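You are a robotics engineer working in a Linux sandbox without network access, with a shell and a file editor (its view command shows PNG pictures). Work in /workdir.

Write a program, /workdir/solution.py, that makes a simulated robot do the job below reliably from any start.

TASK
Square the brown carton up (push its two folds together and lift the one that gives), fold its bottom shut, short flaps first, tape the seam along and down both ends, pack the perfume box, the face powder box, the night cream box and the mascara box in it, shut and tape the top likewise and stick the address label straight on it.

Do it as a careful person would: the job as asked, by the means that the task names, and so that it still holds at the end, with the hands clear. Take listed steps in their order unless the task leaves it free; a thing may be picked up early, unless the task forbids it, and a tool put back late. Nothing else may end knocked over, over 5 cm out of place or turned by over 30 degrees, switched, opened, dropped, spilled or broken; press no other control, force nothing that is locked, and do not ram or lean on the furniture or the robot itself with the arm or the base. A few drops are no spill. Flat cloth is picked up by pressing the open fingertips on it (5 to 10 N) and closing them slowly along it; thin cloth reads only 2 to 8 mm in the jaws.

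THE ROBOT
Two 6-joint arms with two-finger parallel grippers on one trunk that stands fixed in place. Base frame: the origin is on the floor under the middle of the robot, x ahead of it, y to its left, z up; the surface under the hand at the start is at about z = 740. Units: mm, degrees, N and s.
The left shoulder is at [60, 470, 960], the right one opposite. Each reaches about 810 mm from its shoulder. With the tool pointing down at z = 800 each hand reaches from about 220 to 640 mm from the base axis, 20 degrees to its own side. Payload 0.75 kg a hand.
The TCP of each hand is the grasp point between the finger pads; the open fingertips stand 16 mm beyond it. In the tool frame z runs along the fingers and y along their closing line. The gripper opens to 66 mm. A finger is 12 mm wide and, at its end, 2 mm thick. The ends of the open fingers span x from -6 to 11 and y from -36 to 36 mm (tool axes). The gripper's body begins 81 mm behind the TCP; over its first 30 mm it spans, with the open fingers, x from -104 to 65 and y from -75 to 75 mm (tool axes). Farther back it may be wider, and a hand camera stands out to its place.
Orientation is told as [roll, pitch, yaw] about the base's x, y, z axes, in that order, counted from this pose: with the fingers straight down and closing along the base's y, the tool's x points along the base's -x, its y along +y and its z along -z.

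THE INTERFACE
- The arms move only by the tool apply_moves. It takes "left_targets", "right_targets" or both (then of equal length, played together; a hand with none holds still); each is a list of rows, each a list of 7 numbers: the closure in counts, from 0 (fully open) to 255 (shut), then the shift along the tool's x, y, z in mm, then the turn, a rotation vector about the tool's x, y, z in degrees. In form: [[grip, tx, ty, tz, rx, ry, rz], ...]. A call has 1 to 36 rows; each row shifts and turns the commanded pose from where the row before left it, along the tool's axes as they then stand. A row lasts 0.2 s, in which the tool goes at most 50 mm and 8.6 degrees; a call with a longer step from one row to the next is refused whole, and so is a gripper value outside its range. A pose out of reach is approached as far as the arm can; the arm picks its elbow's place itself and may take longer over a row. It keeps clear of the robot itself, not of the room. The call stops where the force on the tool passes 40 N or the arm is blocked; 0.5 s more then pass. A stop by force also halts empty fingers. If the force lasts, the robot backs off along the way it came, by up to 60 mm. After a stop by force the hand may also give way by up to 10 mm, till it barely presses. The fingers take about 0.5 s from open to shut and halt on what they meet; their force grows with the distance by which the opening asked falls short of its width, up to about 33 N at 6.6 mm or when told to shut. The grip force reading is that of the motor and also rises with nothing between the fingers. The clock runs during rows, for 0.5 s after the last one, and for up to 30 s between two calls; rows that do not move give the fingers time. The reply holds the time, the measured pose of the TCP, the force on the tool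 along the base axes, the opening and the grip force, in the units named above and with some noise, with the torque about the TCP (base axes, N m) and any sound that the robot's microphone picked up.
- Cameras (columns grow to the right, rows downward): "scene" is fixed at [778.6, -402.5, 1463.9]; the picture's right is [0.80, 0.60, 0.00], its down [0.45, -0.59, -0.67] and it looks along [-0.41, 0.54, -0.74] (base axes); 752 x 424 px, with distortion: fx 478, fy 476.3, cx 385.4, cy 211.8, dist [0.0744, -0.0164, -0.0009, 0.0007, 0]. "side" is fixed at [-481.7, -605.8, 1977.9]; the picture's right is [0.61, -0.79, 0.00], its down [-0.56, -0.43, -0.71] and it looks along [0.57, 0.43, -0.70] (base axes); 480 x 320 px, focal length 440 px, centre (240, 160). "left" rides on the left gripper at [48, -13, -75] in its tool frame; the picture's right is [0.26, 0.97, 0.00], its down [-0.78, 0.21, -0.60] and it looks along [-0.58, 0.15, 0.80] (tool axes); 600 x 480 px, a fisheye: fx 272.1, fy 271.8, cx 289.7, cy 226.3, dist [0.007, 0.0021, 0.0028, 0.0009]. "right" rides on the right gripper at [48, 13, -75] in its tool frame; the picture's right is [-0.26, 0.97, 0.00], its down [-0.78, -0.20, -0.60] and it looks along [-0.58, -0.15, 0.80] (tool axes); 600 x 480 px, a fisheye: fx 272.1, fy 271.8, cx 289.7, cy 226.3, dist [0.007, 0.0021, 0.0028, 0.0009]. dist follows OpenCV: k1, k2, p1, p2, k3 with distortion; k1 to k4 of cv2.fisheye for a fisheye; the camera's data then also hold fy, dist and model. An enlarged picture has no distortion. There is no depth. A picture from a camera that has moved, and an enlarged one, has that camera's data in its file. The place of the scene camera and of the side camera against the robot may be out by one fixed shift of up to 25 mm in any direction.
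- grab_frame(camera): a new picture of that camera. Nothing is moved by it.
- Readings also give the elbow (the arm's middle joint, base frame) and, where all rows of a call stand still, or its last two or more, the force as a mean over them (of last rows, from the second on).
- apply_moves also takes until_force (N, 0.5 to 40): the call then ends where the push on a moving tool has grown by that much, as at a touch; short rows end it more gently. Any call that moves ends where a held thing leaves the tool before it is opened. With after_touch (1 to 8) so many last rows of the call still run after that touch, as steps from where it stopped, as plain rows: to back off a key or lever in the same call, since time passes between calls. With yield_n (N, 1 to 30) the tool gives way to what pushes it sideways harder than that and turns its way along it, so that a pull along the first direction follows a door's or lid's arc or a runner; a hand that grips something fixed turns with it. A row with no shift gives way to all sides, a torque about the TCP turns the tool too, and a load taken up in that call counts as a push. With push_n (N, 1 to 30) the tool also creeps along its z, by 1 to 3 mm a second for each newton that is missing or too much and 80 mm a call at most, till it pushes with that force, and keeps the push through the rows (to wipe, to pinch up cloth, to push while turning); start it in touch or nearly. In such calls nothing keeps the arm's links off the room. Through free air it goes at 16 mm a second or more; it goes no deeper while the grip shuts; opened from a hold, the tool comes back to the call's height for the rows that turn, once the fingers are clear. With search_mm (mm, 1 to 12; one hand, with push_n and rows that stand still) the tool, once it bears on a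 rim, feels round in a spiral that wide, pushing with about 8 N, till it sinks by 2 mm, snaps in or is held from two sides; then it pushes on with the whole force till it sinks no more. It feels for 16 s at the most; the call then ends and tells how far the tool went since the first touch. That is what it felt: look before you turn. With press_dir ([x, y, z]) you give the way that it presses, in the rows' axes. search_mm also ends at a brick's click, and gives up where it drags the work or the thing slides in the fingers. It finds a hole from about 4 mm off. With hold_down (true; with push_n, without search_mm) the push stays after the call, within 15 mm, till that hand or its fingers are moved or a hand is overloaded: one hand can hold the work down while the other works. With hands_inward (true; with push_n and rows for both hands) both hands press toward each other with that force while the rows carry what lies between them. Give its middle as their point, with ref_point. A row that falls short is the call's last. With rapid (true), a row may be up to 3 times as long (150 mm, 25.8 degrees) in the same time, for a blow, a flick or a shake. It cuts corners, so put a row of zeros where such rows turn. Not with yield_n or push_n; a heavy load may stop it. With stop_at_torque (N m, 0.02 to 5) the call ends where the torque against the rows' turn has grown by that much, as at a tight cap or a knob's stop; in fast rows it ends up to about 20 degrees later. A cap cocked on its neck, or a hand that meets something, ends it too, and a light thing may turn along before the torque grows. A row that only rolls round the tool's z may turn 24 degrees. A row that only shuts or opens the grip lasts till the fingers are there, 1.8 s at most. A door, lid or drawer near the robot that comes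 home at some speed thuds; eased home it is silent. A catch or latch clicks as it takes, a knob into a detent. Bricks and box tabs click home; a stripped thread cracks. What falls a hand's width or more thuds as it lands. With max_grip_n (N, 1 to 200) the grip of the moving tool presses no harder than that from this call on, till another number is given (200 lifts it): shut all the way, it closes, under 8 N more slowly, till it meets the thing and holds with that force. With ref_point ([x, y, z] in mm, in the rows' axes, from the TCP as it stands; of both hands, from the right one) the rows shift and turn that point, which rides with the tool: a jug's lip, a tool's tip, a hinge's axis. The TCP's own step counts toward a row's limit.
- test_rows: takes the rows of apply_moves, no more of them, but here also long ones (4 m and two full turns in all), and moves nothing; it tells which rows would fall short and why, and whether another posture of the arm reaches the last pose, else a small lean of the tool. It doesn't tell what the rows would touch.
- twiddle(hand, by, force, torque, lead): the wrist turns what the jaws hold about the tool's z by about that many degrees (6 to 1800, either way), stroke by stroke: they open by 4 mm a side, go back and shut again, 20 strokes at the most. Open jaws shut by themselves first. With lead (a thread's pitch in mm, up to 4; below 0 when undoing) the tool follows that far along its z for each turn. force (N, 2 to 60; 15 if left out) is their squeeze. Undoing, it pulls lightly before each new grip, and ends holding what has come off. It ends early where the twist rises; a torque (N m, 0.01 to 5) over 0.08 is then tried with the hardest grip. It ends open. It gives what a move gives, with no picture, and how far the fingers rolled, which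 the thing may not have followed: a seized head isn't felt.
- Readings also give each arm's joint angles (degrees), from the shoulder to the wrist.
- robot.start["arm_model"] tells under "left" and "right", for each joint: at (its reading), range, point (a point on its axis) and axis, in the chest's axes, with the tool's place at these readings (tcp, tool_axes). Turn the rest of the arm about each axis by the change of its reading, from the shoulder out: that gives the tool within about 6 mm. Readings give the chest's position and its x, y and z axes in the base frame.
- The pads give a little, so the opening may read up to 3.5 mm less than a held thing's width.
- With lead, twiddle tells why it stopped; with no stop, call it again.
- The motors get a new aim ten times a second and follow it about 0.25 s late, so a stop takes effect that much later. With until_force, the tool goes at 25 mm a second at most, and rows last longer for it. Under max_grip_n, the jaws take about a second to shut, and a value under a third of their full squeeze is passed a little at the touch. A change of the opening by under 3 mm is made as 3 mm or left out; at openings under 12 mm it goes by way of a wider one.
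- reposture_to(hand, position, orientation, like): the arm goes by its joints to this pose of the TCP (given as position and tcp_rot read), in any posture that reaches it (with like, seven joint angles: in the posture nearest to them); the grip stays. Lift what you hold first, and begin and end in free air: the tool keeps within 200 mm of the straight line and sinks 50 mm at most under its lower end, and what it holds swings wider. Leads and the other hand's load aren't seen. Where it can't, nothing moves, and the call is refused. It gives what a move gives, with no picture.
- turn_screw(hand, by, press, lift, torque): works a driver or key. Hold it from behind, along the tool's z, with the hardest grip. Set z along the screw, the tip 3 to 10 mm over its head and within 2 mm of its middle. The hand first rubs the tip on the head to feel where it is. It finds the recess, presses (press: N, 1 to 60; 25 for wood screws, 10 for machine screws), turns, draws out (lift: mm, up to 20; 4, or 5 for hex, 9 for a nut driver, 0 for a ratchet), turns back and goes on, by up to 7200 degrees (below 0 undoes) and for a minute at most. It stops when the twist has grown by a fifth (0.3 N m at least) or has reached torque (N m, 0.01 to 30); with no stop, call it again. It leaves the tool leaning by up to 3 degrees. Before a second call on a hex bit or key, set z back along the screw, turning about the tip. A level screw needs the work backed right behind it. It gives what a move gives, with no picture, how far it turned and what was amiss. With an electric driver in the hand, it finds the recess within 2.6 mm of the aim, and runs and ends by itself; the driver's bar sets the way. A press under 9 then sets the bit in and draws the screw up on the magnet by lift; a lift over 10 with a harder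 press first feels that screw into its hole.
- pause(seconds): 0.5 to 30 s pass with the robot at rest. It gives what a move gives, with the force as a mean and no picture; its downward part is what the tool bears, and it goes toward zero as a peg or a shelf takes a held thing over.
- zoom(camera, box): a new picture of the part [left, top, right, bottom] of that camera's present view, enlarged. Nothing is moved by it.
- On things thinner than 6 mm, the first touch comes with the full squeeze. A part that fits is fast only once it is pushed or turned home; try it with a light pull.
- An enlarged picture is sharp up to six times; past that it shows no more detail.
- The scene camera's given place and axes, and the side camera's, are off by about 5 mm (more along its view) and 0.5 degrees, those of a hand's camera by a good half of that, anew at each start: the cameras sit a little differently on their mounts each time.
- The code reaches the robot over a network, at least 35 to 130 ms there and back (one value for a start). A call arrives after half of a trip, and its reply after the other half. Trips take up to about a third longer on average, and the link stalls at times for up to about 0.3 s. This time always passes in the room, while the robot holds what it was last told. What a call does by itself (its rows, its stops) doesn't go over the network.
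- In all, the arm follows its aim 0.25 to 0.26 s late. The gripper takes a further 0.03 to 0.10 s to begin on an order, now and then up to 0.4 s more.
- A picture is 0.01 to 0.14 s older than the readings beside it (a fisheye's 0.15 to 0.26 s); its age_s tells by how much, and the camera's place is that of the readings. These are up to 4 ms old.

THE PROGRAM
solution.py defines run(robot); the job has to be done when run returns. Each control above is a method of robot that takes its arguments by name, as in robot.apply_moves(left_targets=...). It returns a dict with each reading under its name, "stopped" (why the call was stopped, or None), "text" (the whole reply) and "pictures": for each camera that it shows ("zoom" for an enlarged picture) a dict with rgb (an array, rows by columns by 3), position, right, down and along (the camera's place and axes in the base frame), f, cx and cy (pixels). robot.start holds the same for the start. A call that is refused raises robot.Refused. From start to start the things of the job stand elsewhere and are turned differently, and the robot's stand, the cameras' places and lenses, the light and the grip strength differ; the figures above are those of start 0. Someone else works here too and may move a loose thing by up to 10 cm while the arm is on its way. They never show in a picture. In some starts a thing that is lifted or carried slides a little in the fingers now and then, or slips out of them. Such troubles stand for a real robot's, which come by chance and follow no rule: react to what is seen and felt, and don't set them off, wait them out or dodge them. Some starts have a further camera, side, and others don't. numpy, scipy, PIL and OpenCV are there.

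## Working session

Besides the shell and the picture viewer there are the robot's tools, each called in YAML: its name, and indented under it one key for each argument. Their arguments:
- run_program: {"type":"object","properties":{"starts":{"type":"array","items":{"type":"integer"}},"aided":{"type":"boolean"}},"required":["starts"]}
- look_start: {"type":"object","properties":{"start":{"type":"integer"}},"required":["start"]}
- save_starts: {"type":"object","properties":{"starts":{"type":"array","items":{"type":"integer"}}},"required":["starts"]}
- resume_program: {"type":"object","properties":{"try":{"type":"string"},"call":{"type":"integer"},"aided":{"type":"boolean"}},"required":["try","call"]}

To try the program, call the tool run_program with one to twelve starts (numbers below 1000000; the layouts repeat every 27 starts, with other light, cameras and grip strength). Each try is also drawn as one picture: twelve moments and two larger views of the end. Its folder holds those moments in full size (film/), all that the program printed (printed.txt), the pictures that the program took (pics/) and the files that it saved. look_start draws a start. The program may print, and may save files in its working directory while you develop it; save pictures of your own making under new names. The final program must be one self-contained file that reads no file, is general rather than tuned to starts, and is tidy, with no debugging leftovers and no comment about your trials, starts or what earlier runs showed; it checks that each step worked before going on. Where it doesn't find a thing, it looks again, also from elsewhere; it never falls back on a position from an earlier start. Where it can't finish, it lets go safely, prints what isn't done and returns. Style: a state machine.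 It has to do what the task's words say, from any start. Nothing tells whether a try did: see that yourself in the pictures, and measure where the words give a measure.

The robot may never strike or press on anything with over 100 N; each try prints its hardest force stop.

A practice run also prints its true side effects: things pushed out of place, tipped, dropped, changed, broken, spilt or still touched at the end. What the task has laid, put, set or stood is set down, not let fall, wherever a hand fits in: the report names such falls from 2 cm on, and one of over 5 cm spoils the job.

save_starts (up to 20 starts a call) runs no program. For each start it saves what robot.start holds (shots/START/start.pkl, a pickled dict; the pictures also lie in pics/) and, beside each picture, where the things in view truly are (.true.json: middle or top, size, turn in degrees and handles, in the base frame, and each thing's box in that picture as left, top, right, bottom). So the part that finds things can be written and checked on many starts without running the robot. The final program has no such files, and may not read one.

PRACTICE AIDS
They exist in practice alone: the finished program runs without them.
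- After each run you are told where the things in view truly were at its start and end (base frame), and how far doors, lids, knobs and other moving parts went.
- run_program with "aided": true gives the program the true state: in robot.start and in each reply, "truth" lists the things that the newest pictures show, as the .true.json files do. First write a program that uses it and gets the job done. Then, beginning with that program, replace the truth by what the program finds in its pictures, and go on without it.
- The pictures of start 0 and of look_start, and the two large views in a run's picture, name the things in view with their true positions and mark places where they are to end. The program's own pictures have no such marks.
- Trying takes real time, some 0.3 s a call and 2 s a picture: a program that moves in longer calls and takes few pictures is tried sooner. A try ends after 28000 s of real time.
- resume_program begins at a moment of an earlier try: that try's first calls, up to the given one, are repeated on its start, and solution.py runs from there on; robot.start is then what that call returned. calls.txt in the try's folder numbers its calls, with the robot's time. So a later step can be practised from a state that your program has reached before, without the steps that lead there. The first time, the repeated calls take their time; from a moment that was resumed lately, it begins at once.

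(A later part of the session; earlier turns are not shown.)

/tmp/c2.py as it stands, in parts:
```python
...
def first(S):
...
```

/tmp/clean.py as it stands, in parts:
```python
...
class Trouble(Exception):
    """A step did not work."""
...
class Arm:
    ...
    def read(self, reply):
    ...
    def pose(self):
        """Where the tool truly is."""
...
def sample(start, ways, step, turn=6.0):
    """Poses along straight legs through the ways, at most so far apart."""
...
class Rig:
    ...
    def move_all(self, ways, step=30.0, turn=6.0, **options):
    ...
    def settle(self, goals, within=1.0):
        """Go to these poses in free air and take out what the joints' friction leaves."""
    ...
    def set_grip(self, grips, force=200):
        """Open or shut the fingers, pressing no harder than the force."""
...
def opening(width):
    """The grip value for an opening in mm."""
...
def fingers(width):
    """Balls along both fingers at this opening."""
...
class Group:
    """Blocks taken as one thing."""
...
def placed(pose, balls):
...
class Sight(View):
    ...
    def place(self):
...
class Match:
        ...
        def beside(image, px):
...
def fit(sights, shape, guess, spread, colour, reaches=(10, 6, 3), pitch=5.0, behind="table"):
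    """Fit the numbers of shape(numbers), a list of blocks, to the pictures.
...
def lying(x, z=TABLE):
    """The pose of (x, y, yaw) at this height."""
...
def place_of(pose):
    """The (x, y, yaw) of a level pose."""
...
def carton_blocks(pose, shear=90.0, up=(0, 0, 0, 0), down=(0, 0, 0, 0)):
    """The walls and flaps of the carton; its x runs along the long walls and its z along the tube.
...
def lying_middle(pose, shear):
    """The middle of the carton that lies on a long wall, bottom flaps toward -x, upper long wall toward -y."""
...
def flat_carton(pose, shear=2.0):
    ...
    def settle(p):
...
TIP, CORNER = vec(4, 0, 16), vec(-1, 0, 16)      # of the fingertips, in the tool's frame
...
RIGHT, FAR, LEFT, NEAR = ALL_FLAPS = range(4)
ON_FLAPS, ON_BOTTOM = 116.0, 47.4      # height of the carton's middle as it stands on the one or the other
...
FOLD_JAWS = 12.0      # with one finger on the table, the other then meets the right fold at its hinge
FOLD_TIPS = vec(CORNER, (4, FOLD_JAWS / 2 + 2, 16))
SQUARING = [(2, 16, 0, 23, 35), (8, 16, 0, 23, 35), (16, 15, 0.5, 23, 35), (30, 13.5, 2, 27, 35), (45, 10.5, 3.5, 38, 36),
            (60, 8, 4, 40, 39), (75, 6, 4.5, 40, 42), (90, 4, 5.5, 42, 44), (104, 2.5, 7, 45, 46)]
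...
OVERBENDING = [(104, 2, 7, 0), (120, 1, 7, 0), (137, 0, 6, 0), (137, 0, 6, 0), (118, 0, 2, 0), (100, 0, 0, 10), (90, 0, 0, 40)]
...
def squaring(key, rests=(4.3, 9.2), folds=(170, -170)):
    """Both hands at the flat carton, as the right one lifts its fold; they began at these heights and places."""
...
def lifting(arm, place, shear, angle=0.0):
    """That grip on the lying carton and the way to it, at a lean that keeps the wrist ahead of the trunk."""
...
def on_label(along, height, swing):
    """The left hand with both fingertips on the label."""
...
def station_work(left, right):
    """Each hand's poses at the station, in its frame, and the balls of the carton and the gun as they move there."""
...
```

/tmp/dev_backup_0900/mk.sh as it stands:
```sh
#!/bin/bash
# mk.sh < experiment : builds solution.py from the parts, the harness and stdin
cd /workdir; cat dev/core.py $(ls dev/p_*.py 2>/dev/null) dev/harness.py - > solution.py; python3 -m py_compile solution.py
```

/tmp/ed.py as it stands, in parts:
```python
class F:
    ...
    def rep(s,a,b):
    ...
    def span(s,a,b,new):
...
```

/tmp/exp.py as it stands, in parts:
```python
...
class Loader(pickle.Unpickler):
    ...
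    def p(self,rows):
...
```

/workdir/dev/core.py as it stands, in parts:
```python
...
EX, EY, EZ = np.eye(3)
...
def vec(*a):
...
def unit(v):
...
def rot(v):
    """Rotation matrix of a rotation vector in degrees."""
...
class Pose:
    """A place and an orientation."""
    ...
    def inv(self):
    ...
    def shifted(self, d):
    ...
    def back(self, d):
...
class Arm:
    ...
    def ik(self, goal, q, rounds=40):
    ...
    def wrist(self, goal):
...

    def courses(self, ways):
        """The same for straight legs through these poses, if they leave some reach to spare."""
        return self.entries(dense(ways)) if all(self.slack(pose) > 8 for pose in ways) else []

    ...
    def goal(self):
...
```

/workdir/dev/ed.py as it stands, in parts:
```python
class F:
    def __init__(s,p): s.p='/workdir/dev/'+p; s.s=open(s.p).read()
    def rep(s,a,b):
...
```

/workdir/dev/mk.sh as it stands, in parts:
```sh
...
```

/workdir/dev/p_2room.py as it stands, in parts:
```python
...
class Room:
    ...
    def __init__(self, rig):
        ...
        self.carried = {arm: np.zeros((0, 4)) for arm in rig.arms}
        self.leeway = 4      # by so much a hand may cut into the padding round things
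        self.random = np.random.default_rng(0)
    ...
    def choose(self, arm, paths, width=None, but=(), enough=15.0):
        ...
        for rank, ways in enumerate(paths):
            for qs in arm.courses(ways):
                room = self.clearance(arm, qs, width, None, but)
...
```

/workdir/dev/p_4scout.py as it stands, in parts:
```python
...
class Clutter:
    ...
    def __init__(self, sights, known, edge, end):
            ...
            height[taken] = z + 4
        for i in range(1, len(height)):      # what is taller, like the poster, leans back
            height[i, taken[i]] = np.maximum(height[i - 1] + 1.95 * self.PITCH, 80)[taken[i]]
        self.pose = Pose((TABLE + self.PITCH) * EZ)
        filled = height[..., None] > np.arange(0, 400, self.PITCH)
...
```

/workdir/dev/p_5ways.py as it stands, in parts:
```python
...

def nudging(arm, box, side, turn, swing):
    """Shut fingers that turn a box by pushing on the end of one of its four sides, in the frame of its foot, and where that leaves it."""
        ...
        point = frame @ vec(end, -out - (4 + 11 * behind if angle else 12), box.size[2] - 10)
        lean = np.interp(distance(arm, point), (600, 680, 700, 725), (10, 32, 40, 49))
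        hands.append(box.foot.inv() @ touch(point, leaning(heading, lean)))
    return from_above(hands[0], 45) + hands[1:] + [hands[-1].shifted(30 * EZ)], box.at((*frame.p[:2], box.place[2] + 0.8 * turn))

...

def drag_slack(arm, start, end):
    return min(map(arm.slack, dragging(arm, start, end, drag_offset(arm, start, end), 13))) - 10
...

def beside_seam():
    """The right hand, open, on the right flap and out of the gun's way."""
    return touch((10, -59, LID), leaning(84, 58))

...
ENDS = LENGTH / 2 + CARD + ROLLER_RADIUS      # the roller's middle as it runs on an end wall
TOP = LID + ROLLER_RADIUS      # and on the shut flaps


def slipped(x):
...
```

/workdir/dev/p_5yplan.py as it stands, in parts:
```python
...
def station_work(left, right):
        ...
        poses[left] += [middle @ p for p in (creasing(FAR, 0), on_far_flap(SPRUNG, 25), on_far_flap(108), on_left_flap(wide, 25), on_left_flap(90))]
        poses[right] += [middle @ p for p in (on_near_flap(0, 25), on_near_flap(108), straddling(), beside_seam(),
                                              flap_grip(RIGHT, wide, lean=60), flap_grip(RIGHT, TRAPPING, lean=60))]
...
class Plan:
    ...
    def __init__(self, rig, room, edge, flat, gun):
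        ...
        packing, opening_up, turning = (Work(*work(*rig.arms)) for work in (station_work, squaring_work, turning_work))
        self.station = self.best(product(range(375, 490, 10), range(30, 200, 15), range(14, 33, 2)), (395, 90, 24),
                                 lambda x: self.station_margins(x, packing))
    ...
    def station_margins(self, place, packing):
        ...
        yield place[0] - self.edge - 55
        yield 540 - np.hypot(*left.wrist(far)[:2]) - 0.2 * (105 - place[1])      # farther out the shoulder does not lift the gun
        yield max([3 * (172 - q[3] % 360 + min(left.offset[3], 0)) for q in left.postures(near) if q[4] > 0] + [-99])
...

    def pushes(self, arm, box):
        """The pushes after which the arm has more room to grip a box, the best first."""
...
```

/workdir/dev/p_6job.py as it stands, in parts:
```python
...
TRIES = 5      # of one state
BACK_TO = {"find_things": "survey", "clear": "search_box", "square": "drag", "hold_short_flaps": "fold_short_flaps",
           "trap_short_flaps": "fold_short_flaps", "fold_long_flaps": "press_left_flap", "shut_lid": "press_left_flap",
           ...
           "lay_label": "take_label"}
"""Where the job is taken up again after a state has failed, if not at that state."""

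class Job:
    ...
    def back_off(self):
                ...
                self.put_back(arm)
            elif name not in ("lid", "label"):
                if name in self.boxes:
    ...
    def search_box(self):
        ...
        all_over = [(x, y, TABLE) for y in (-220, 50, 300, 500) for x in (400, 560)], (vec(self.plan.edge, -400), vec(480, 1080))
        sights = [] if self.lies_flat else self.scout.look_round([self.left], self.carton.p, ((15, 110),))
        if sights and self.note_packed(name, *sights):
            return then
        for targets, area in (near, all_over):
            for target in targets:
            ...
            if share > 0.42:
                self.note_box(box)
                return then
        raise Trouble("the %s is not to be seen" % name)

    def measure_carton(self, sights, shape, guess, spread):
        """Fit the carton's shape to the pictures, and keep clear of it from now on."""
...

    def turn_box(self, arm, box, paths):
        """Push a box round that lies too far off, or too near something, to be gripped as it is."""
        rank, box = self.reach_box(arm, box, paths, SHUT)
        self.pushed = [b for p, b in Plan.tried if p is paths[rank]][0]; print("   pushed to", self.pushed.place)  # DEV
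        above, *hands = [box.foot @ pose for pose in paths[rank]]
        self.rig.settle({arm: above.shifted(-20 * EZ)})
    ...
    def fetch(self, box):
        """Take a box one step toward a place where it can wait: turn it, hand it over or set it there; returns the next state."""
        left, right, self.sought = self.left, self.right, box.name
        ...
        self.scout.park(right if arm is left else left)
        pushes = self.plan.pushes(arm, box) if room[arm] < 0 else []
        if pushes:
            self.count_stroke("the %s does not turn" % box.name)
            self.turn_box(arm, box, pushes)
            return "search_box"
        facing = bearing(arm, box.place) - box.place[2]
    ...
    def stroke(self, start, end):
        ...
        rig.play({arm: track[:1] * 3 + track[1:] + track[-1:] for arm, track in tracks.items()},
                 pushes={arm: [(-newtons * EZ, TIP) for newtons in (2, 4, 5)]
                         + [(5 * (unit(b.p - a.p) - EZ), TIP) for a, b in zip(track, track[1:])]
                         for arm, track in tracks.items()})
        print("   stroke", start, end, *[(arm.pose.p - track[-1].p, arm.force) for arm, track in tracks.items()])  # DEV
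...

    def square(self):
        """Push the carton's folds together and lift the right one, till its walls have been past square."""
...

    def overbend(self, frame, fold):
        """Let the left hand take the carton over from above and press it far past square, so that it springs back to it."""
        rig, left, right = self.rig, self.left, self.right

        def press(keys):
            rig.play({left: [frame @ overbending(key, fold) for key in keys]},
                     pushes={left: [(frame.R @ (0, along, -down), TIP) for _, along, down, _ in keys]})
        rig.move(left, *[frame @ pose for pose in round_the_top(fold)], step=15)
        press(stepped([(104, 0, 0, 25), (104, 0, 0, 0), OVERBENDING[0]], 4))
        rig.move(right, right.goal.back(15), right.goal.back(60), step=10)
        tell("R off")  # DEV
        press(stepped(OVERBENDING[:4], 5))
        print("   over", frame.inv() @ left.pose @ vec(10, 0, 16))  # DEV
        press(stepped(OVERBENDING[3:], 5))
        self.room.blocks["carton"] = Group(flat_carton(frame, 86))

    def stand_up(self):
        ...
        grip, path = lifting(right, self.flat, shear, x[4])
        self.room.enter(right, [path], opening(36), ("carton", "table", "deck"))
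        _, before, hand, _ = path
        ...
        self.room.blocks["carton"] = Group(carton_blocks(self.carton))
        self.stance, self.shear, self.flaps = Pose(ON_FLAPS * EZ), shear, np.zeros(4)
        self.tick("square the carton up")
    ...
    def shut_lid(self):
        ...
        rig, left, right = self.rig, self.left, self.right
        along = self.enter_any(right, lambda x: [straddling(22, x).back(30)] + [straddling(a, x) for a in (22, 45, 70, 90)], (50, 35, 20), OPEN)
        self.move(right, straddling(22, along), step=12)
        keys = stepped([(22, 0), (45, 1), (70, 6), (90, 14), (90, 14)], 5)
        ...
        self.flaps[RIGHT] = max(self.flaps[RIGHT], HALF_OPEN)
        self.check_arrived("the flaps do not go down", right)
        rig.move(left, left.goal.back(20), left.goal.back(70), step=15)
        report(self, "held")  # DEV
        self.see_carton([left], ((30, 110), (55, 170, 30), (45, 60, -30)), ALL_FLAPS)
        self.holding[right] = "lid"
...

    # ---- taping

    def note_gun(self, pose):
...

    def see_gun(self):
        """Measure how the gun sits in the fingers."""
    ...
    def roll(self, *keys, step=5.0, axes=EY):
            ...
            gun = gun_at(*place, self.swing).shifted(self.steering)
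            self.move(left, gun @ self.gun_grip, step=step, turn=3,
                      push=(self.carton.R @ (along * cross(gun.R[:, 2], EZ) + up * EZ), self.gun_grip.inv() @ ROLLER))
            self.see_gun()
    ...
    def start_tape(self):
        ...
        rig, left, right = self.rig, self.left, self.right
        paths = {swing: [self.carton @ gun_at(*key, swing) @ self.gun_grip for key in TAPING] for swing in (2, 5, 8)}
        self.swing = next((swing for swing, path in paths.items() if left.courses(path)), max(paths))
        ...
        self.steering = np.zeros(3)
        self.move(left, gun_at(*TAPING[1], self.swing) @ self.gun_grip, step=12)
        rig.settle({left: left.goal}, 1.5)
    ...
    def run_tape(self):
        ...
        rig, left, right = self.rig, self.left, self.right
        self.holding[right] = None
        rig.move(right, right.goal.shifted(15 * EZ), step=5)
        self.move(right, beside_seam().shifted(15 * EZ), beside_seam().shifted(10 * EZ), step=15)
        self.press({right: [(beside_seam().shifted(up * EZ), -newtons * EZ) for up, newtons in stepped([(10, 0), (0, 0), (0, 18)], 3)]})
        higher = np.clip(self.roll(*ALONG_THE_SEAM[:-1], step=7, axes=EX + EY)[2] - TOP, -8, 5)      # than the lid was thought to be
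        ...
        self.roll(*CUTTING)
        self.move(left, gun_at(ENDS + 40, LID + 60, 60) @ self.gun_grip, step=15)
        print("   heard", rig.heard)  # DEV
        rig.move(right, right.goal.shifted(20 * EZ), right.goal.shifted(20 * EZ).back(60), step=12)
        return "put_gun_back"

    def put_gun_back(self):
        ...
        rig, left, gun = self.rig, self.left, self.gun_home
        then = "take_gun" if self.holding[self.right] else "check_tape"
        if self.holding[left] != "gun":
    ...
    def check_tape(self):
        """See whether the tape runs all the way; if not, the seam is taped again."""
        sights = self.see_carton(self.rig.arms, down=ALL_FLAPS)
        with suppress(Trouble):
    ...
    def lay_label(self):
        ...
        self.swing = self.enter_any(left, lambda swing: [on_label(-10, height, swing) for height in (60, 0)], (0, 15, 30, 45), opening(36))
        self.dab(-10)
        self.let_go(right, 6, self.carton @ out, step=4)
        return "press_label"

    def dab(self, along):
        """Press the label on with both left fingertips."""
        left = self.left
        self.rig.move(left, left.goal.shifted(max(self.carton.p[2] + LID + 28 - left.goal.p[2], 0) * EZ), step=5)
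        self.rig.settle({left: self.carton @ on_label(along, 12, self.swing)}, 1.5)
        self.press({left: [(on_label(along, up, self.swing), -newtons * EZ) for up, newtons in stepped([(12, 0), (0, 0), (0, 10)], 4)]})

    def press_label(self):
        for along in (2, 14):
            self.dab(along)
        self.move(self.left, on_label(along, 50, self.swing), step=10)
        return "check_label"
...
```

```bash
cd /workdir; cat dev/ed.py; cp -r dev /tmp/dev_bak_126 2>/dev/null; python3 - <<'E'
import sys; sys.path.insert(0,'/workdir/dev'); from ed import F
f=F('p_4scout.py')
f.rep('''        for i in range(1, len(height)):      # what is taller, like the poster, leans back
            height[i, taken[i]] = np.maximum(height[i - 1] + 1.95 * self.PITCH, 80)[taken[i]]
''','''        depth = np.zeros(taken.shape)
        for i in range(1, len(depth)):
            depth[i] = (depth[i - 1] + self.PITCH) * (height[i] > 0)
        height[taken] = np.maximum(20 + 1.95 * depth[taken], 95)      # what is taller, like the poster, leans back
''')
f=F('p_5ways.py')
f.rep('''        lean = np.interp(distance(arm, point), (600, 680, 700, 725), (10, 32, 40, 49))
        hands.append(box.foot.inv() @ touch(point, leaning(heading, lean)))
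''','''        hands.append(box.foot.inv() @ reaching(arm, point, heading))
''')
f.rep('''def nudging(arm,''','''def reaching(arm, point, heading):
    """The fingertips at a point, leaning as far as its distance calls for."""
    return touch(point, leaning(heading, np.interp(distance(arm, point), (600, 680, 700, 725), (10, 32, 40, 49))))


def drawing(arm, box, move, end, swing):
    """Shut fingers that press on the middle or an end of a box and draw it along."""
    hand = reaching(arm, box.foot @ vec(end * (box.size[0] / 2 - 14), 0, box.size[2]), bearing(arm, box.place) + swing)
    pressed = hand.shifted(-12 * EZ)
    return from_above(hand, 45) + [pressed, pressed.shifted(move + 6 * unit(move)), hand.shifted(move), hand.shifted(move + 30 * EZ)]


def nudging(arm,''')
f.rep('''def beside_seam():
    """The right hand, open, on the right flap and out of the gun's way."""
    return touch((10, -59, LID), leaning(84, 58))''','''def beside_seam(along):
    """The right hand, open, on the right flap and out of the gun's way."""
    return touch((along, -59, LID), leaning(84, 58))''')
f.rep('''TOP = LID + ROLLER_RADIUS      # and on the shut flaps
''','''TOP = LID + ROLLER_RADIUS      # and on the shut flaps
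GUN_REACH = 550.0      # with the wrist farther out, the shoulder does not lift the gun
''')
f=F('p_5yplan.py')
f.rep("straddling(), beside_seam(),","straddling(), beside_seam(-10),")
f.rep("yield 540 - np.hypot(*left.wrist(far)[:2]) - 0.2 * (105 - place[1])      # farther out the shoulder does not lift the gun","yield GUN_REACH - 10 - np.hypot(*left.wrist(far)[:2]) - 0.2 * (105 - place[1])")
f.rep('''    def pushes(self, arm, box):''','''    def draws(self, arm, box):
        """The ways to draw a box to where the arm has room to grip it, in the frame of its foot, the best first."""
        def sliding_room(move):
            there = box.at(box.place + move)
            return min(self.standing_room(there), gap(self.room.blocks["carton"], balls_of([there])), 8)

        def worth(path):
            return min(self.room.free(swept(dense(path)), (box.name, "table")), *[arm.slack(hand) - 10 for hand in path], 10)

        moves = [length * rot(heading * EZ) @ EX for length in (45, 85, 125) for heading in range(0, 360, 20)]
        moves = [move for move in moves if min(map(sliding_room, stepped([0 * move, move], 6))) > sliding_room(0 * move) - 3]
        rooms = vec([min(self.grip_room(arm, box.at(box.place + move)), 25) for move in moves])
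        moves = [moves[i] for i in np.argsort(-rooms, kind="stable")[:5] if rooms[i] > 5]
        paths = [drawing(arm, box, *way) for way in product(moves, (0, -1, 1), (0, 20, -20, 35, -35))]
        print("   room", round(self.grip_room(arm, box)), "draws", np.sort(rooms.round())[::-3], vec(moves).round()[:2].tolist(), max(map(worth, paths), default=None))  # DEV
        return [[box.foot.inv() @ hand for hand in path] for path in paths if worth(path) > 0][:10]

    def pushes(self, arm, box):''')
f=F('p_6job.py')
f.rep('''    def turn_box(self, arm, box, paths):
        """Push a box round that lies too far off, or too near something, to be gripped as it is."""
        rank, box = self.reach_box(arm, box, paths, SHUT)
        self.pushed = [b for p, b in Plan.tried if p is paths[rank]][0]; print("   pushed to", self.pushed.place)  # DEV
''','''    def shove_box(self, arm, box, paths):
        """Draw or push a box that lies too far off, or too near something, to be gripped as it is."""
        rank, box = self.reach_box(arm, box, paths, SHUT)
        self.pushed = ([b for p, b in getattr(Plan, "tried", []) if p is paths[rank]] + [box.at(box.place + box.foot.R @ (paths[rank][-2].p - paths[rank][1].p))])[0]; print("   pushed to", self.pushed.place)  # DEV
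''')
f.rep('''turn it, hand it over''','''shove it, hand it over''')
f.rep('''        pushes = self.plan.pushes(arm, box) if room[arm] < 0 else []
        if pushes:
            self.count_stroke("the %s does not turn" % box.name)
            self.turn_box(arm, box, pushes)
''','''        shoves = room[arm] < 0 and (self.plan.draws(arm, box) or self.plan.pushes(arm, box))
        if shoves:
            self.count_stroke("the %s does not budge" % box.name)
            self.shove_box(arm, box, shoves)
''')
# search order
f.rep('''        sights = [] if self.lies_flat else self.scout.look_round([self.left], self.carton.p, ((15, 110),))
        if sights and self.note_packed(name, *sights):
            return then
        for targets''','''        over_carton, sights = not self.lies_flat and np.abs(self.carton.inv() @ last)[:2].max() < 130, []
        for targets''')
f.rep('''                self.note_box(box)
                return then
        raise''','''                self.note_box(box)
                return then
            if over_carton and self.note_packed(name, *self.scout.look_round([self.left], self.carton.p, ((15, 110),))):
                return then
        raise''')
# taping
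f.rep('''    def see_gun(self):''','''    def gun_hand(self, gun):
        """The hand's pose for this pose of the gun on the carton; where the arm cannot manage that, the gun goes a little askew."""
        left = self.left
        hands = [self.carton @ gun @ Pose().turned(angle * EY, ROLLER) @ self.gun_grip for angle in sorted(range(-24, 25, 2), key=abs)]
        return next((hand for hand in hands if np.hypot(*left.wrist(hand)[:2]) < GUN_REACH and left.ik(hand, left.q_goal)[1] < 1), hands[0])

    def see_gun(self):''')
f.rep('''            self.move(left, gun @ self.gun_grip, step=step, turn=3,
                      push=''','''            self.rig.move(left, self.gun_hand(gun), step=step, turn=3,
                          push=''')
f.rep("paths = {swing: [self.carton @ gun_at(*key, swing) @ self.gun_grip for key in TAPING] for swing in (2, 5, 8)}","paths = {swing: [self.gun_hand(gun_at(*key, swing)) for key in TAPING] for swing in (2, 5, 8, 11)}")
f.rep("self.move(left, gun_at(*TAPING[1], self.swing) @ self.gun_grip, step=12)","rig.move(left, self.gun_hand(gun_at(*TAPING[1], self.swing)), step=12)")
f.rep('''        self.holding[right] = None
        rig.move(right, right.goal.shifted(15 * EZ), step=5)
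        self.move(right, beside_seam().shifted(15 * EZ), beside_seam().shifted(10 * EZ), step=15)
        self.press({right: [(beside_seam().shifted(up * EZ),''','''        self.holding[right], beside = "right flap", self.beside_seam
        rig.move(right, right.goal.shifted(15 * EZ), step=5)
        self.move(right, beside.shifted(15 * EZ), beside.shifted(10 * EZ), step=15)
        self.press({right: [(beside.shifted(up * EZ),''')
f.rep('''        self.move(left, gun_at(ENDS + 40, LID + 60, 60) @ self.gun_grip, step=15)
        print("   heard", rig.heard)  # DEV
        rig.move(right, right.goal.shifted(20 * EZ), right.goal.shifted(20 * EZ).back(60), step=12)
''','''        rig.move(left, self.gun_hand(gun_at(ENDS + 40, LID + 60, 60)), step=15)
        print("   heard", rig.heard)  # DEV
''')
f.rep('''then = "take_gun" if self.holding[self.right] else "check_tape"''','''then = "take_gun" if self.holding[self.right] == "lid" else "check_tape"''')
f.rep('''elif name not in ("lid", "label"):''','''elif name not in ("lid", "right flap", "label"):''')
f.rep('''        """See whether the tape runs all the way; if not, the seam is taped again."""
''','''        """Let go of the carton and see whether the tape runs all the way; if not, the seam is taped again."""
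        if self.holding[self.right]:
            above = self.right.goal.shifted(20 * EZ)
            self.let_go(self.right, 66, above, above.back(60), step=12)
''')
f.rep('''        along = self.enter_any(right, lambda x: [straddling(22, x).back(30)] + [straddling(a, x) for a in (22, 45, 70, 90)], (50, 35, 20), OPEN)
''','''
        def path(along):
            return [straddling(22, along).back(30), *[straddling(angle, along) for angle in (22, 45, 70, 90)], self.beside_seam]

        along = self.enter_any(right, path, (50, 35, 20), OPEN)
''')
f.rep('''        self.check_arrived("the flaps do not go down", right)
''','''        self.check_arrived("the flaps do not go down", right)
        if np.abs((self.plan.station - place_of(self.carton)) * (1, 1, 3)).max() > 20:
            self.slide_to_station()
''')
f.rep('''    # ---- taping
''','''    def slide_to_station(self):
        """Bring a carton that has strayed back to its place, by the two hands that press on its lid."""
        frames = [lying(x, self.carton.p[2]) for x in np.linspace(place_of(self.carton), self.plan.station, 16)]
        tracks = {arm: [frame @ self.carton.inv() @ arm.goal for frame in frames] for arm in self.rig.arms}
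        self.rig.play(tracks, pushes={arm: sliding(tracks[arm], down) + [(-down * EZ, TIP)] for arm, down in zip(tracks, (7, 14))})
        self.carton = frames[-1]

    @property
    def beside_seam(self):
        """Where the right hand can hold the carton while the gun runs over it."""
        return next((pose for pose in map(beside_seam, (10, -10, -30)) if self.right.slack(self.carton @ pose) > 15), beside_seam(-50))

    # ---- taping
''')
f.rep('''                 pushes={arm: [(-newtons * EZ, TIP) for newtons in (2, 4, 5)]
                         + [(5 * (unit(b.p - a.p) - EZ), TIP) for a, b in zip(track, track[1:])]
                         for arm, track in tracks.items()})''','''                 pushes={arm: [(-newtons * EZ, TIP) for newtons in (2, 4, 5)] + sliding(track, 5) for arm, track in tracks.items()})''')
f=F('p_5ways.py')
f.rep('''def drag_slack(''','''def sliding(track, down):
    """The pushes of fingertips that press on something and take it along this track."""
    return [(5 * unit(b.p - a.p) - down * EZ, TIP) for a, b in zip(track, track[1:])]


def drag_slack(''')
f=F('core.py')
f.rep('''    def courses(self, ways):
        """The same for straight legs through these poses, if they leave some reach to spare."""
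        return self.entries(dense(ways)) if all(self.slack(pose) > 8 for pose in ways) else []''','''    def courses(self, ways, spare=8):
        """The same for straight legs through these poses, if they leave so much reach to spare."""
        return self.entries(dense(ways)) if all(self.slack(pose) > spare for pose in ways) else []''')
f=F('p_2room.py')
f.rep("for qs in arm.courses(ways):","for qs in arm.courses(ways, 12 - self.leeway):")
f.rep("by so much a hand may cut into the padding round things","by so much a hand may cut into the padding round things and into its spare reach")
E
grep -n "def label\|LABEL_PLACE" dev/p_5ways.py | head -3; n=$(grep -m1 "^== take_label" runs/121_start86/printed.txt | sed 's/.*call \([0-9]*\).*/\1/'); W=200 dev/sl.sh 121_start86 $n 9999;  grep -h "label in hand" runs/12[0145]*/printed.txt | tr -s ' '
```

```text
class F:
    def __init__(s,p): s.p='/workdir/dev/'+p; s.s=open(s.p).read()
    def rep(s,a,b):
        assert a in s.s,a
        s.s=s.s.replace(a,b); open(s.p,'w').write(s.s)
    def span(s,a,b,new):
        i=s.s.index(a); j=s.s.index(b,i+1) if b else len(s.s); s.s=s.s[:i]+new+s.s[j:]; open(s.p,'w').write(s.s)
312:LABEL_PLACE = Pose((0, -FLAP / 2, LID), rot(180 * EZ))      # in the carton's frame
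315:def label_grip(lean, azimuth=0.0, roll=1, height=0.0):
320:def labelling(grip):
== take_label (call 1130, 1879 s)
 label [-0.5 -1 0.4] 0.93
== lay_label (call 1150, 1912 s)
 label in hand [-0.1 -1 -3.1] 0.88
== press_label (call 1177, 1952 s)
== check_label (call 1189, 1966 s)
 label on lid [-4 1.3 5.4] 0.91
 L end w 6.0 ('in tool', array([76.8, 576.3, 280.7]), 'on carton', array([-0.3, -30.5, 47.6]), 'yaw -84.5', 'tilt', 0, [60.0, 40.0, 0.0], [835.0, 835.0]) dev [1 -0 1] [3.1 -0.1 2.3]
check_label: the label does not lie straight on the lid
 T [387 135 789] hd 27.2 up 1.00 ft=90 rt=90
== back_off (call 1207, 1996 s)
== check_label (call 1208, 1997 s)
 label on lid [-4 1.2 5.5] 0.93
 L end w 6.0 ('in tool', array([76.8, 576.3, 280.7]), 'on carton', array([-0.3, -30.5, 47.6]), 'yaw -84.5', 'tilt', 0, [60.0, 40.0, 0.0], [835.0, 835.0]) dev [1 -0 1] [3.6 0.9 2.9]
check_label: the label does not lie straight on the lid
 T [387 135 789] hd 27.2 up 1.00 ft=90 rt=90
== back_off (call 1220, 2010 s)
== check_label (call 1221, 2012 s)
 label on lid [-3.8 1.3 5.5] 0.91
 L end w 6.0 ('in tool', array([76.7, 576.4, 280.8]), 'on carton', array([-0.3, -30.5, 47.6]), 'yaw -84.5', 'tilt', 0, [60.0, 40.0, 0.0], [835.0, 835.0]) dev [0 -0 1] [3.1 -0.2 2.6]
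check_label: the label does not lie straight on the lid
 T [387 135 789] hd 27.2 up 1.00 ft=90 rt=90
== back_off (call 1233, 2025 s)
== check_label (call 1234, 2026 s)
 label on lid [-4.1 1.4 5.4] 0.93
 L end w 6.0 ('in tool', array([76.7, 576.4, 280.8]), 'on carton', array([-0.3, -30.5, 47.6]), 'yaw -84.5', 'tilt', 0, [60.0, 40.0, 0.0], [835.0, 835.0]) dev [0 -0 1] [4.1 0.4 1.7]
check_label: the label does not lie straight on the lid
 T [387 135 789] hd 27.2 up 1.00 ft=90 rt=90
== end at back_off (call 1246, 2040 s) 1 to do
 label in hand [ 0.5 -1.9 -0.8] 0.89
 label in hand [ 2.2 -0. -0.9] 0.88
 label in hand [-2.2 -4.1 -5. ] 0.84
 label in hand [-0.4 0.8 -0.3] 0.84
 label in hand [-1. -0.5 -0.3] 0.9
 label in hand [ 1.5 0.7 -0.5] 0.89
 label in hand [ 2.5 5.3 -1.6] 0.84
 label in hand [-0.1 -1. -3.1] 0.88
 label in hand [-0.1 2.2 -2.4] 0.67
 label in hand [ 2. -2.4 -0.4] 0.89
 label in hand [-0.1 3.6 -0.4] 0.91
 label in hand [-3.3 -0.9 0.3 0.6 -1. -1.7] 0.89
 label in hand [ 0.5 0.4 0.5 0.4 -1.3 -0.9] 0.88
 label in hand [-1. -1.5 -1.1 0.4 0.1 -1.5] 0.91
 label in hand [-0. -0.6 0.6 0.1 -1. -1.9] 0.9
 label in hand [-1.1 -2.4 -0. 0.4 -0.2 -0.9] 0.89
 label in hand [-2.7 -1. -0.9 0.4 -0.8 -1.7] 0.88
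 label in hand [-1.3 -1.9 -0.8 0.2 -0.2 -1. ] 0.9
 label in hand [-1.3 -0.1 0.7 0.2 0.5 -2. ] 0.89
 label in hand [-2.7 4.9 -1.6 -0.1 0.3 -0.9] 0.89
 label in hand [-1.7 1.4 -0.7 0.3 -0.8 0.1] 0.9
 label in hand [-0.3 -0.9 -0. 0.6 -0.7 0.2] 0.9
 label in hand [-0.5 -1. 0.3 0.4 -0.8 -0.6] 0.89
 label in hand [-0.4 -1.2 1. 0.1 -1.5 -0.5] 0.89
 label in hand [-0.1 -0.6 0.1 0.5 -0.6 -0.2] 0.89
```

```bash
cd /workdir; python3 - <<'E'
import sys; sys.path.insert(0,'/workdir/dev'); from ed import F
f=F('p_6job.py')
f.rep("        self.dab(-10)\n","        self.dab(-10, 36)\n")
f.rep('''    def dab(self, along):
        """Press the label on with both left fingertips."""''','''    def dab(self, along, width):
        """Press the label on with both left fingertips, this far apart."""''')
f.rep('''        self.rig.settle({left: self.carton @ on_label(along, 12, self.swing)}, 1.5)
''','''        self.rig.set_grip({left: opening(width)})
        self.rig.settle({left: self.carton @ on_label(along, 12, self.swing)}, 1.5)
''')
f.rep('''        for along in (2, 14):
            self.dab(along)
''','''        for along, width in ((2, 36), (14, 36), (-12, 14), (3, 14), (18, 14)):
            self.dab(along, width)
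''')
f.rep('''        press(stepped([(104, 0, 0, 25), (104, 0, 0, 0), OVERBENDING[0]], 4))
''','''        tell("L round")  # DEV
        press(stepped([(104, 0, 0, 25), (104, 0, 0, 0), OVERBENDING[0]], 4))
        tell("L on"); print("   hands", frame.inv() @ left.pose @ vec(10, 0, 16), frame.inv() @ right.pose @ FOLD_TIPS[1], left.force, right.force)  # DEV
''')
f.rep('''        tell("R off")  # DEV
''','''        tell("R off"); print("   hands", frame.inv() @ left.pose @ vec(10, 0, 16), frame.inv() @ right.pose @ FOLD_TIPS[1], left.force, right.force)  # DEV
''')
E
grep -h -A1 "T R off" runs/1[12]*/printed.txt | grep -v "^--" | paste - - | sed 's/.* lw=\([0-9]*\).*over/\1/' | tr -s ' ' | tr '\n' ';' | cut -c1-1800; (echo "END='done'"; cat dev/std.txt) | dev/mk.sh; T=550 dev/mj.sh 121_start95 124_start100; grep -h "best\|draws\|pushed" /tmp/mock/121_start95.txt /tmp/mock/124_start100.txt | cut -c1-200
```

```text
109 [ -1.4 107.2 107.3];108 [ -1.2 105.1 106.6];108 [ -3.8 103.9 104.9];108 [ -1.2 102.2 105.6];108 [ -1.5 107.7 107.5];112 [ -2.8 103. 107.7];109 [ -1.5 102.4 107.4];5 [ -2. 114.4 93.1];110 [ -2.2 103.5 106. ];110 [ -2.8 103.4 107.3];107 [ 0.3 109.6 107.4];112 [ -3.2 106.4 106.4];108 [ -4.8 105.7 104.9];110 [ -2.2 106.1 107.9];108 [ -0.4 107.3 107.6];108 [ -3.7 107.6 105.4];110 [ -0.8 107.4 105.6];110 [ -2.3 104.6 107.1];111 [ -0.7 103.8 107.6];109 [ -1.7 107.6 105.1];108 [ -2.3 110.1 106. ];109 [ -0.2 107.5 107.6];111 [ -4.4 103.4 106. ];112 [ -1.8 103.2 104.5];111 [ -1.7 107.1 106.1];110 [ -2.5 104.9 105.8];108 [ -0.7 107.6 106.1];109 [ 0.2 111.3 106.5];109 [ -0.3 109.3 107.6];111 [ -0.4 107.6 107.3];108 [ 0.1 113.2 106.2];109 [ -0.5 103.3 106.1];112 [ -1.9 107. 106.2];112 [ 0. 101.7 106.1];110 [ -1.3 105.9 104.5];108 [ -1.8 114.4 106.7];110 [ -2.7 106.9 106.7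];108 [ -0.5 112.5 105.4];113 [ -2.3 101.9 106.3];111 [ -1.7 102.8 107. ];110 [ -5.2 105.2 105.4];110 [ -1.3 105.8 106.1];109 [ -2.6 106. 105.8];111 [ -2.7 104. 105.7];
-- 121_start95
== end at done (call 970, 1514 s) 0 to do
-- 124_start100
clear tight (7, 'feeder');turn_box: mascara box [ 524.5 -284.2 53.7]
== end at done (call 998, 1584 s) 0 to do
   best [375. 135.  28.] [56. 70. -9.  6. -6.] clutter
   best [490.  30.  -5.] [131.  43. 198.  11.  15.] feeder
   best [400. 135.  12.] [26. 20. 61.] feeder
   best [325.  390.  -16.8] [221.  19.  15.  23.  17.] perfume box
   best [430.  345.   21.3] [168.  10.  36.  15.  14.] night cream box
   best [550.  345.  -14.3] [57. 17. 24. 18. 21.] perfume box
   best [325.  570.  -19.3] [217.  20.  20.  26.  13.] gun
   best [395. 105.  24.] [20. 19. 17. 22. 21.] deck
   best [500.  60. -15.] [ 85.  16. 114.  12.  15.] deck
   best [450. 105.   6.] [20. 25. 50.] feeder
   best [385.  525.    9.6] [214.  39.  15.  17.  19.] gun
   best [490.  345.  -16.2] [113.  17.  31.  22.  15.] night cream box
   room -11 draws [ 25.  14. -17. -21. -49.] [[-117.0, 43.0, 0.0], [-125.0, 0.0, 0.0]] 7.290065233755763
   pushed to [ 524.5 -284.2   53.7]
   best [490. 585.  15.] [115.  28.  25.  17.  13.] perfume box
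```

```bash
cd /workdir; sed -i 's/product(range(375, 490, 10), range(30, 200, 15), range(14, 33, 2))/product(range(355, 490, 10), range(30, 200, 15), range(14, 33, 2))/' dev/p_5yplan.py; cat > /tmp/a.py <<'E'
exec(open('/workdir/dev/offjob.py').read())
import io,contextlib
for run in sys.argv[1:]:
    b=io.StringIO()
    with contextlib.redirect_stdout(b): j=offjob(run)
    print(run,[l for l in b.getvalue().splitlines() if 'best' in l])
E
ls -la runs/1*_start{92,91,11,10,29,31,45,94}/shots.pkl 2>/dev/null | awk '{print $5,$9}' | tr '\n' ' '; python3 /tmp/a.py 121_start95 121_start86 & python3 /tmp/a.py 121_start94 124_start101; wait
```

```text
10278648 runs/110_start29/shots.pkl 26771739 runs/110_start31/shots.pkl 31455504 runs/111_start31/shots.pkl 16286407 runs/121_start94/shots.pkl 121_start94 ['   best [375.  90.  22.] [52. 22. 11. 31. 11.] clutter', '   best [430. 135.  -5.] [67.  9. 55.  3. 15.] feeder', '   best [400. 120.   0.] [22. 79. 18.] feeder']
124_start101 ['   best [375.  90.  20.] [56. 11. 17. 23. 13.] deck', '   best [500.  75. -10.] [141.  18.  80.  12.  15.] feeder', '   best [400.  75.  18.] [26. 21. 50.] feeder']
121_start95 ['   best [355. 135.  24.] [36. 68.  2. -0. -2.] deck', '   best [490.  30.  -5.] [131.  43. 198.  11.  15.] feeder', '   best [400. 135.  12.] [26. 20. 61.] feeder']
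121_start86 ['   best [355. 135.  24.] [84. 69. -3. -0. -2.] clutter', '   best [450.  45. -10.] [139.  60. 238.   9.  15.] deck', '   best [400. 135.  12.] [74. 20. 58.] gun']
```

```bash
cd /workdir; cat > /tmp/a.py <<'E'
exec(open('/workdir/dev/snap.py').read())
run='121_start95'
n=[n for n,s in snaps(run) if s=='clear'][0]; j=snap(run,n)
poses,things=station_work(j.left,j.right); C=j.room.blocks['deck']
for place in ((375,135,28),(365,135,26),(355,135,24)):
    f=lying(place); out=[]
    for a in poses:
        for i,p in enumerate(poses[a]):
            g=gap(C,swept([f@p],30)); s=a.slack(f@p)
            if g<25 or s<25: out.append('%s%d:%d/%d'%(a.name[0],i,g,s))
    b=placed(f,things); d=C.distance(b[:,:3]); print(run,place,out,'things',round(d.min()),b[d.argmin()].round())
E
python3 /tmp/a.py
```

```text
121_start95 (375, 135, 28) ['l46:17/104', 'r2:195/12', 'r7:16/64', 'r8:166/11', 'r11:17/17'] things 24 [186.  71. 861.   0.]
121_start95 (365, 135, 26) ['l46:17/100', 'r2:186/21', 'r7:9/60', 'r8:154/20', 'r11:9/11'] things 19 [190.  84. 853.   0.]
121_start95 (355, 135, 24) ['l46:16/97', 'r7:1/55', 'r11:-1/4'] things 11 [189.  95. 837.   0.]
```

```bash
cd /workdir; sed -i 's/product(range(355, 490, 10)/product(range(365, 490, 10)/' dev/p_5yplan.py; python3 - <<'E'
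import sys; sys.path.insert(0,'/workdir/dev'); from ed import F
f=F('p_6job.py')
f.span('    def square(self):','    def overbend(self',
'''    def at_folds(self, key, **where):
        return {arm: lying(self.flat) @ pose for arm, pose in zip(self.rig.arms, squaring(key, **where))}

    def fold_tips(self):
        """How far along the flat carton both hands' fingertips are, and how high."""
        return vec([lying(self.flat).inv() @ arm.pose @ tip for arm, tip in zip(self.rig.arms, FOLD_TIPS)]).T[1:]

    def press_folds(self, keys, least=0.0, **where):
        harder = 1.3 if self.troubles["square"] else 1.0
        forces = [(0, -max(harder * key[1], least), -3) for key in keys], [(0, harder * key[1], -key[2]) for key in keys]
        self.rig.play({arm: [self.at_folds(key, **where)[arm] for key in keys] for arm in self.rig.arms},
                      pushes={arm: [(lying(self.flat).R @ force, tip) for force in pushes]
                              for arm, pushes, tip in zip(self.rig.arms, forces, FOLD_TIPS)})

    def reach_folds(self, keys, jaws, **where):
        """Bring both hands to just above the carton's folds."""
        hands = self.at_folds(keys[0], **where)
        for arm, width in zip(hands, (0, jaws)):
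            self.room.enter(arm, [from_above(hands[arm]) + [self.at_folds(key)[arm] for key in keys]], opening(width))
        self.rig.settle({arm: pose.shifted(14 * EZ) for arm, pose in hands.items()}, 1.5)
        self.room.blocks["carton"] = Group([block for shear in (2, 45, 90) for block in flat_carton(lying(self.flat), shear)])
        return hands

    def square(self):
        """Push the carton's folds together and lift the right one, till its walls have been past square."""
        rig, left, press, slack = self.rig, self.left, self.press_folds, (2, 0, *SQUARING[0][2:])
        outside = self.reach_folds(SQUARING, FOLD_JAWS, folds=(177, -176))
        rig.play({arm: sample(arm.goal, [pose] * 3, 4) for arm, pose in outside.items()},
                 pushes={arm: (-6 * EZ, tip) for arm, tip in zip(rig.arms, FOLD_TIPS)})
        along, heights = self.fold_tips()
        if np.any(heights > (8, 13)):
            raise Trouble("a finger has landed on the carton")
        where = dict(rests=heights, folds=along[1] + vec(342, 0))
        for newtons in (3, 5, 7, 9, 11, 13):
            rig.move(left, self.at_folds(slack, **where)[left], step=2, push=(lying(self.flat).R @ (0, -newtons, -3), CORNER))
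            if np.ptp(self.fold_tips()[0]) < 345:
                break
        press(stepped([slack, SQUARING[0]], 8), newtons + 1, **where)
        print("   met", newtons, where, *self.fold_tips())  # DEV
        where["folds"] = self.fold_tips()[0]
        if np.ptp(where["folds"]) < 330:
            raise Trouble("a finger has slipped off its fold")
        for keys in (SQUARING[:3], SQUARING[2:4]):
            press(stepped(keys, 6) + keys[-1:], **where)
        closer = np.ptp(where["folds"]) - np.hypot(*np.ptp(self.fold_tips(), axis=1))
        print("   closer", closer, self.fold_tips()[1])  # DEV
        if not 5 < closer < 24:
            press(stepped([SQUARING[3], SQUARING[0], slack], 8), **where)
            raise Trouble("the carton did not give")
        press(stepped(SQUARING[3:], 5) + SQUARING[-1:], **where)
        return "overbend"

    def square_on(self):
        """Push a carton that stands half open on past square, with its lifted fold between the right fingers."""
        keys = [key for key in SQUARING if key[0] > self.shear + 5]
        keys.insert(0, (self.shear, 0, 0, *keys[0][3:]))
        self.reach_folds(keys, 26, folds=(178, -178))
        self.rig.move_all({arm: [pose] for arm, pose in self.at_folds(keys[0], folds=(175, -159)).items()}, 4)
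        self.press_folds(stepped(keys, 6) + keys[-1:], folds=(175, -159))
        return "overbend"

''')
f.rep('''    def overbend(self, frame, fold):''','''    def overbend(self):''')
f.rep('''        rig, left, right = self.rig, self.left, self.right

        def press(keys):
            rig.play({left: [frame''','''        rig, left, right, frame, fold = self.rig, self.left, self.right, lying(self.flat), self.fold_tips()[0, 0]
        print("   top", *self.fold_tips())  # DEV

        def press(keys):
            rig.play({left: [frame''')
f.span('''        self.room.blocks["carton"] = Group(flat_carton(frame, 86))''','''        self.room.enter(right, [path], opening(36)''',
'''        return "check_square"

    def check_square(self):
        """Measure how far the lying carton stands open."""
        def shape(x):
            return carton_blocks(lying_middle(lying(x), x[3]), x[3], (x[4], 0, 0, 0))

        sights = self.scout.look_round(self.rig.arms, lying(self.flat) @ vec(0, 70, 70), [(30, 110), (50, 170, 30)], 320)
        spread = 12, 12, 6, 15, 3
        guess = max(((*self.flat, shear, 0) for shear in (85, 65, 45, 25, 2)), key=lambda x: fit(sights, shape, x, spread, "card", (16, 8, 3))[1])
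        x = self.measure_carton(sights, shape, guess, spread)
        self.flat, self.shear, self.flaps = x[:3], x[3], vec(x[4], 0, 0, 0)
        self.count_stroke("the carton does not stay square")
        return "drag" if self.shear < 10 else "square_on" if self.shear < 70 else "stand_up"

    def stand_up(self):
        """Take the carton by its upper bottom flap and stand it on its top flaps."""
        rig, right = self.rig, self.right
        grip, path = lifting(right, self.flat, self.shear, self.flaps[RIGHT])
''')
f.rep("self.stance, self.shear, self.flaps = Pose(ON_FLAPS * EZ), shear, np.zeros(4)","self.stance, self.flaps = Pose(ON_FLAPS * EZ), np.zeros(4)")
f.span('BACK_TO = {','"""Where the job is taken','''BACK_TO = {"find_things": "survey", "clear": "search_box", "square": "check_square", "square_on": "check_square",
           "overbend": "check_square", "stand_up": "check_square", "hold_short_flaps": "fold_short_flaps",
           "trap_short_flaps": "fold_short_flaps", "fold_long_flaps": "press_left_flap", "shut_lid": "press_left_flap",
           "start_tape": "put_gun_back", "run_tape": "put_gun_back", "check_tape": "press_left_flap", "pack": "search_box",
           "lay_label": "take_label"}
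''')
E
(echo "END='done'"; cat dev/std.txt) | dev/mk.sh; T=550 dev/mj.sh 121_start95 125_start133; grep -h "best\|draws\|pushed" /tmp/mock/125_start133.txt | cut -c1-200;  grep -h -m1 "best" /tmp/mock/121_start95.txt
```

```text
-- 121_start95
trap_short_flaps tight (6, 'deck');start_tape tight (7, 'deck');== end at done (call 964, 1492 s) 0 to do
-- 125_start133
clear tight (5, 'feeder');turn_box: face powder box [564.5 -93.9 82.7]
== end at done (call 985, 1524 s) 0 to do
   best [375. 105.  24.] [100.  39.   5.  25.   8.] gun
   best [460.  30. -10.] [145.  55. 253.   9.  15.] deck
   best [400.  75.  18.] [70. 21. 43.] feeder
   best [295.  525.   13.2] [201.  25.  15.  17.  15.] clutter
   room -4 draws [  25.   -3.  -17.  -33.  -44.  -75. -110.] [[15.0, -84.0, 0.0]] 4.763046435212695
   pushed to [564.5 -93.9  82.7]
   best [400.  540.   11.6] [199.  15.  31.  21.  17.] gun
   best [520.  540.    8.7] [96. 50. 41. 27. 15.] gun
   best [365.  75.  22.] [46. 26.  1. 44. -3.] clutter
```

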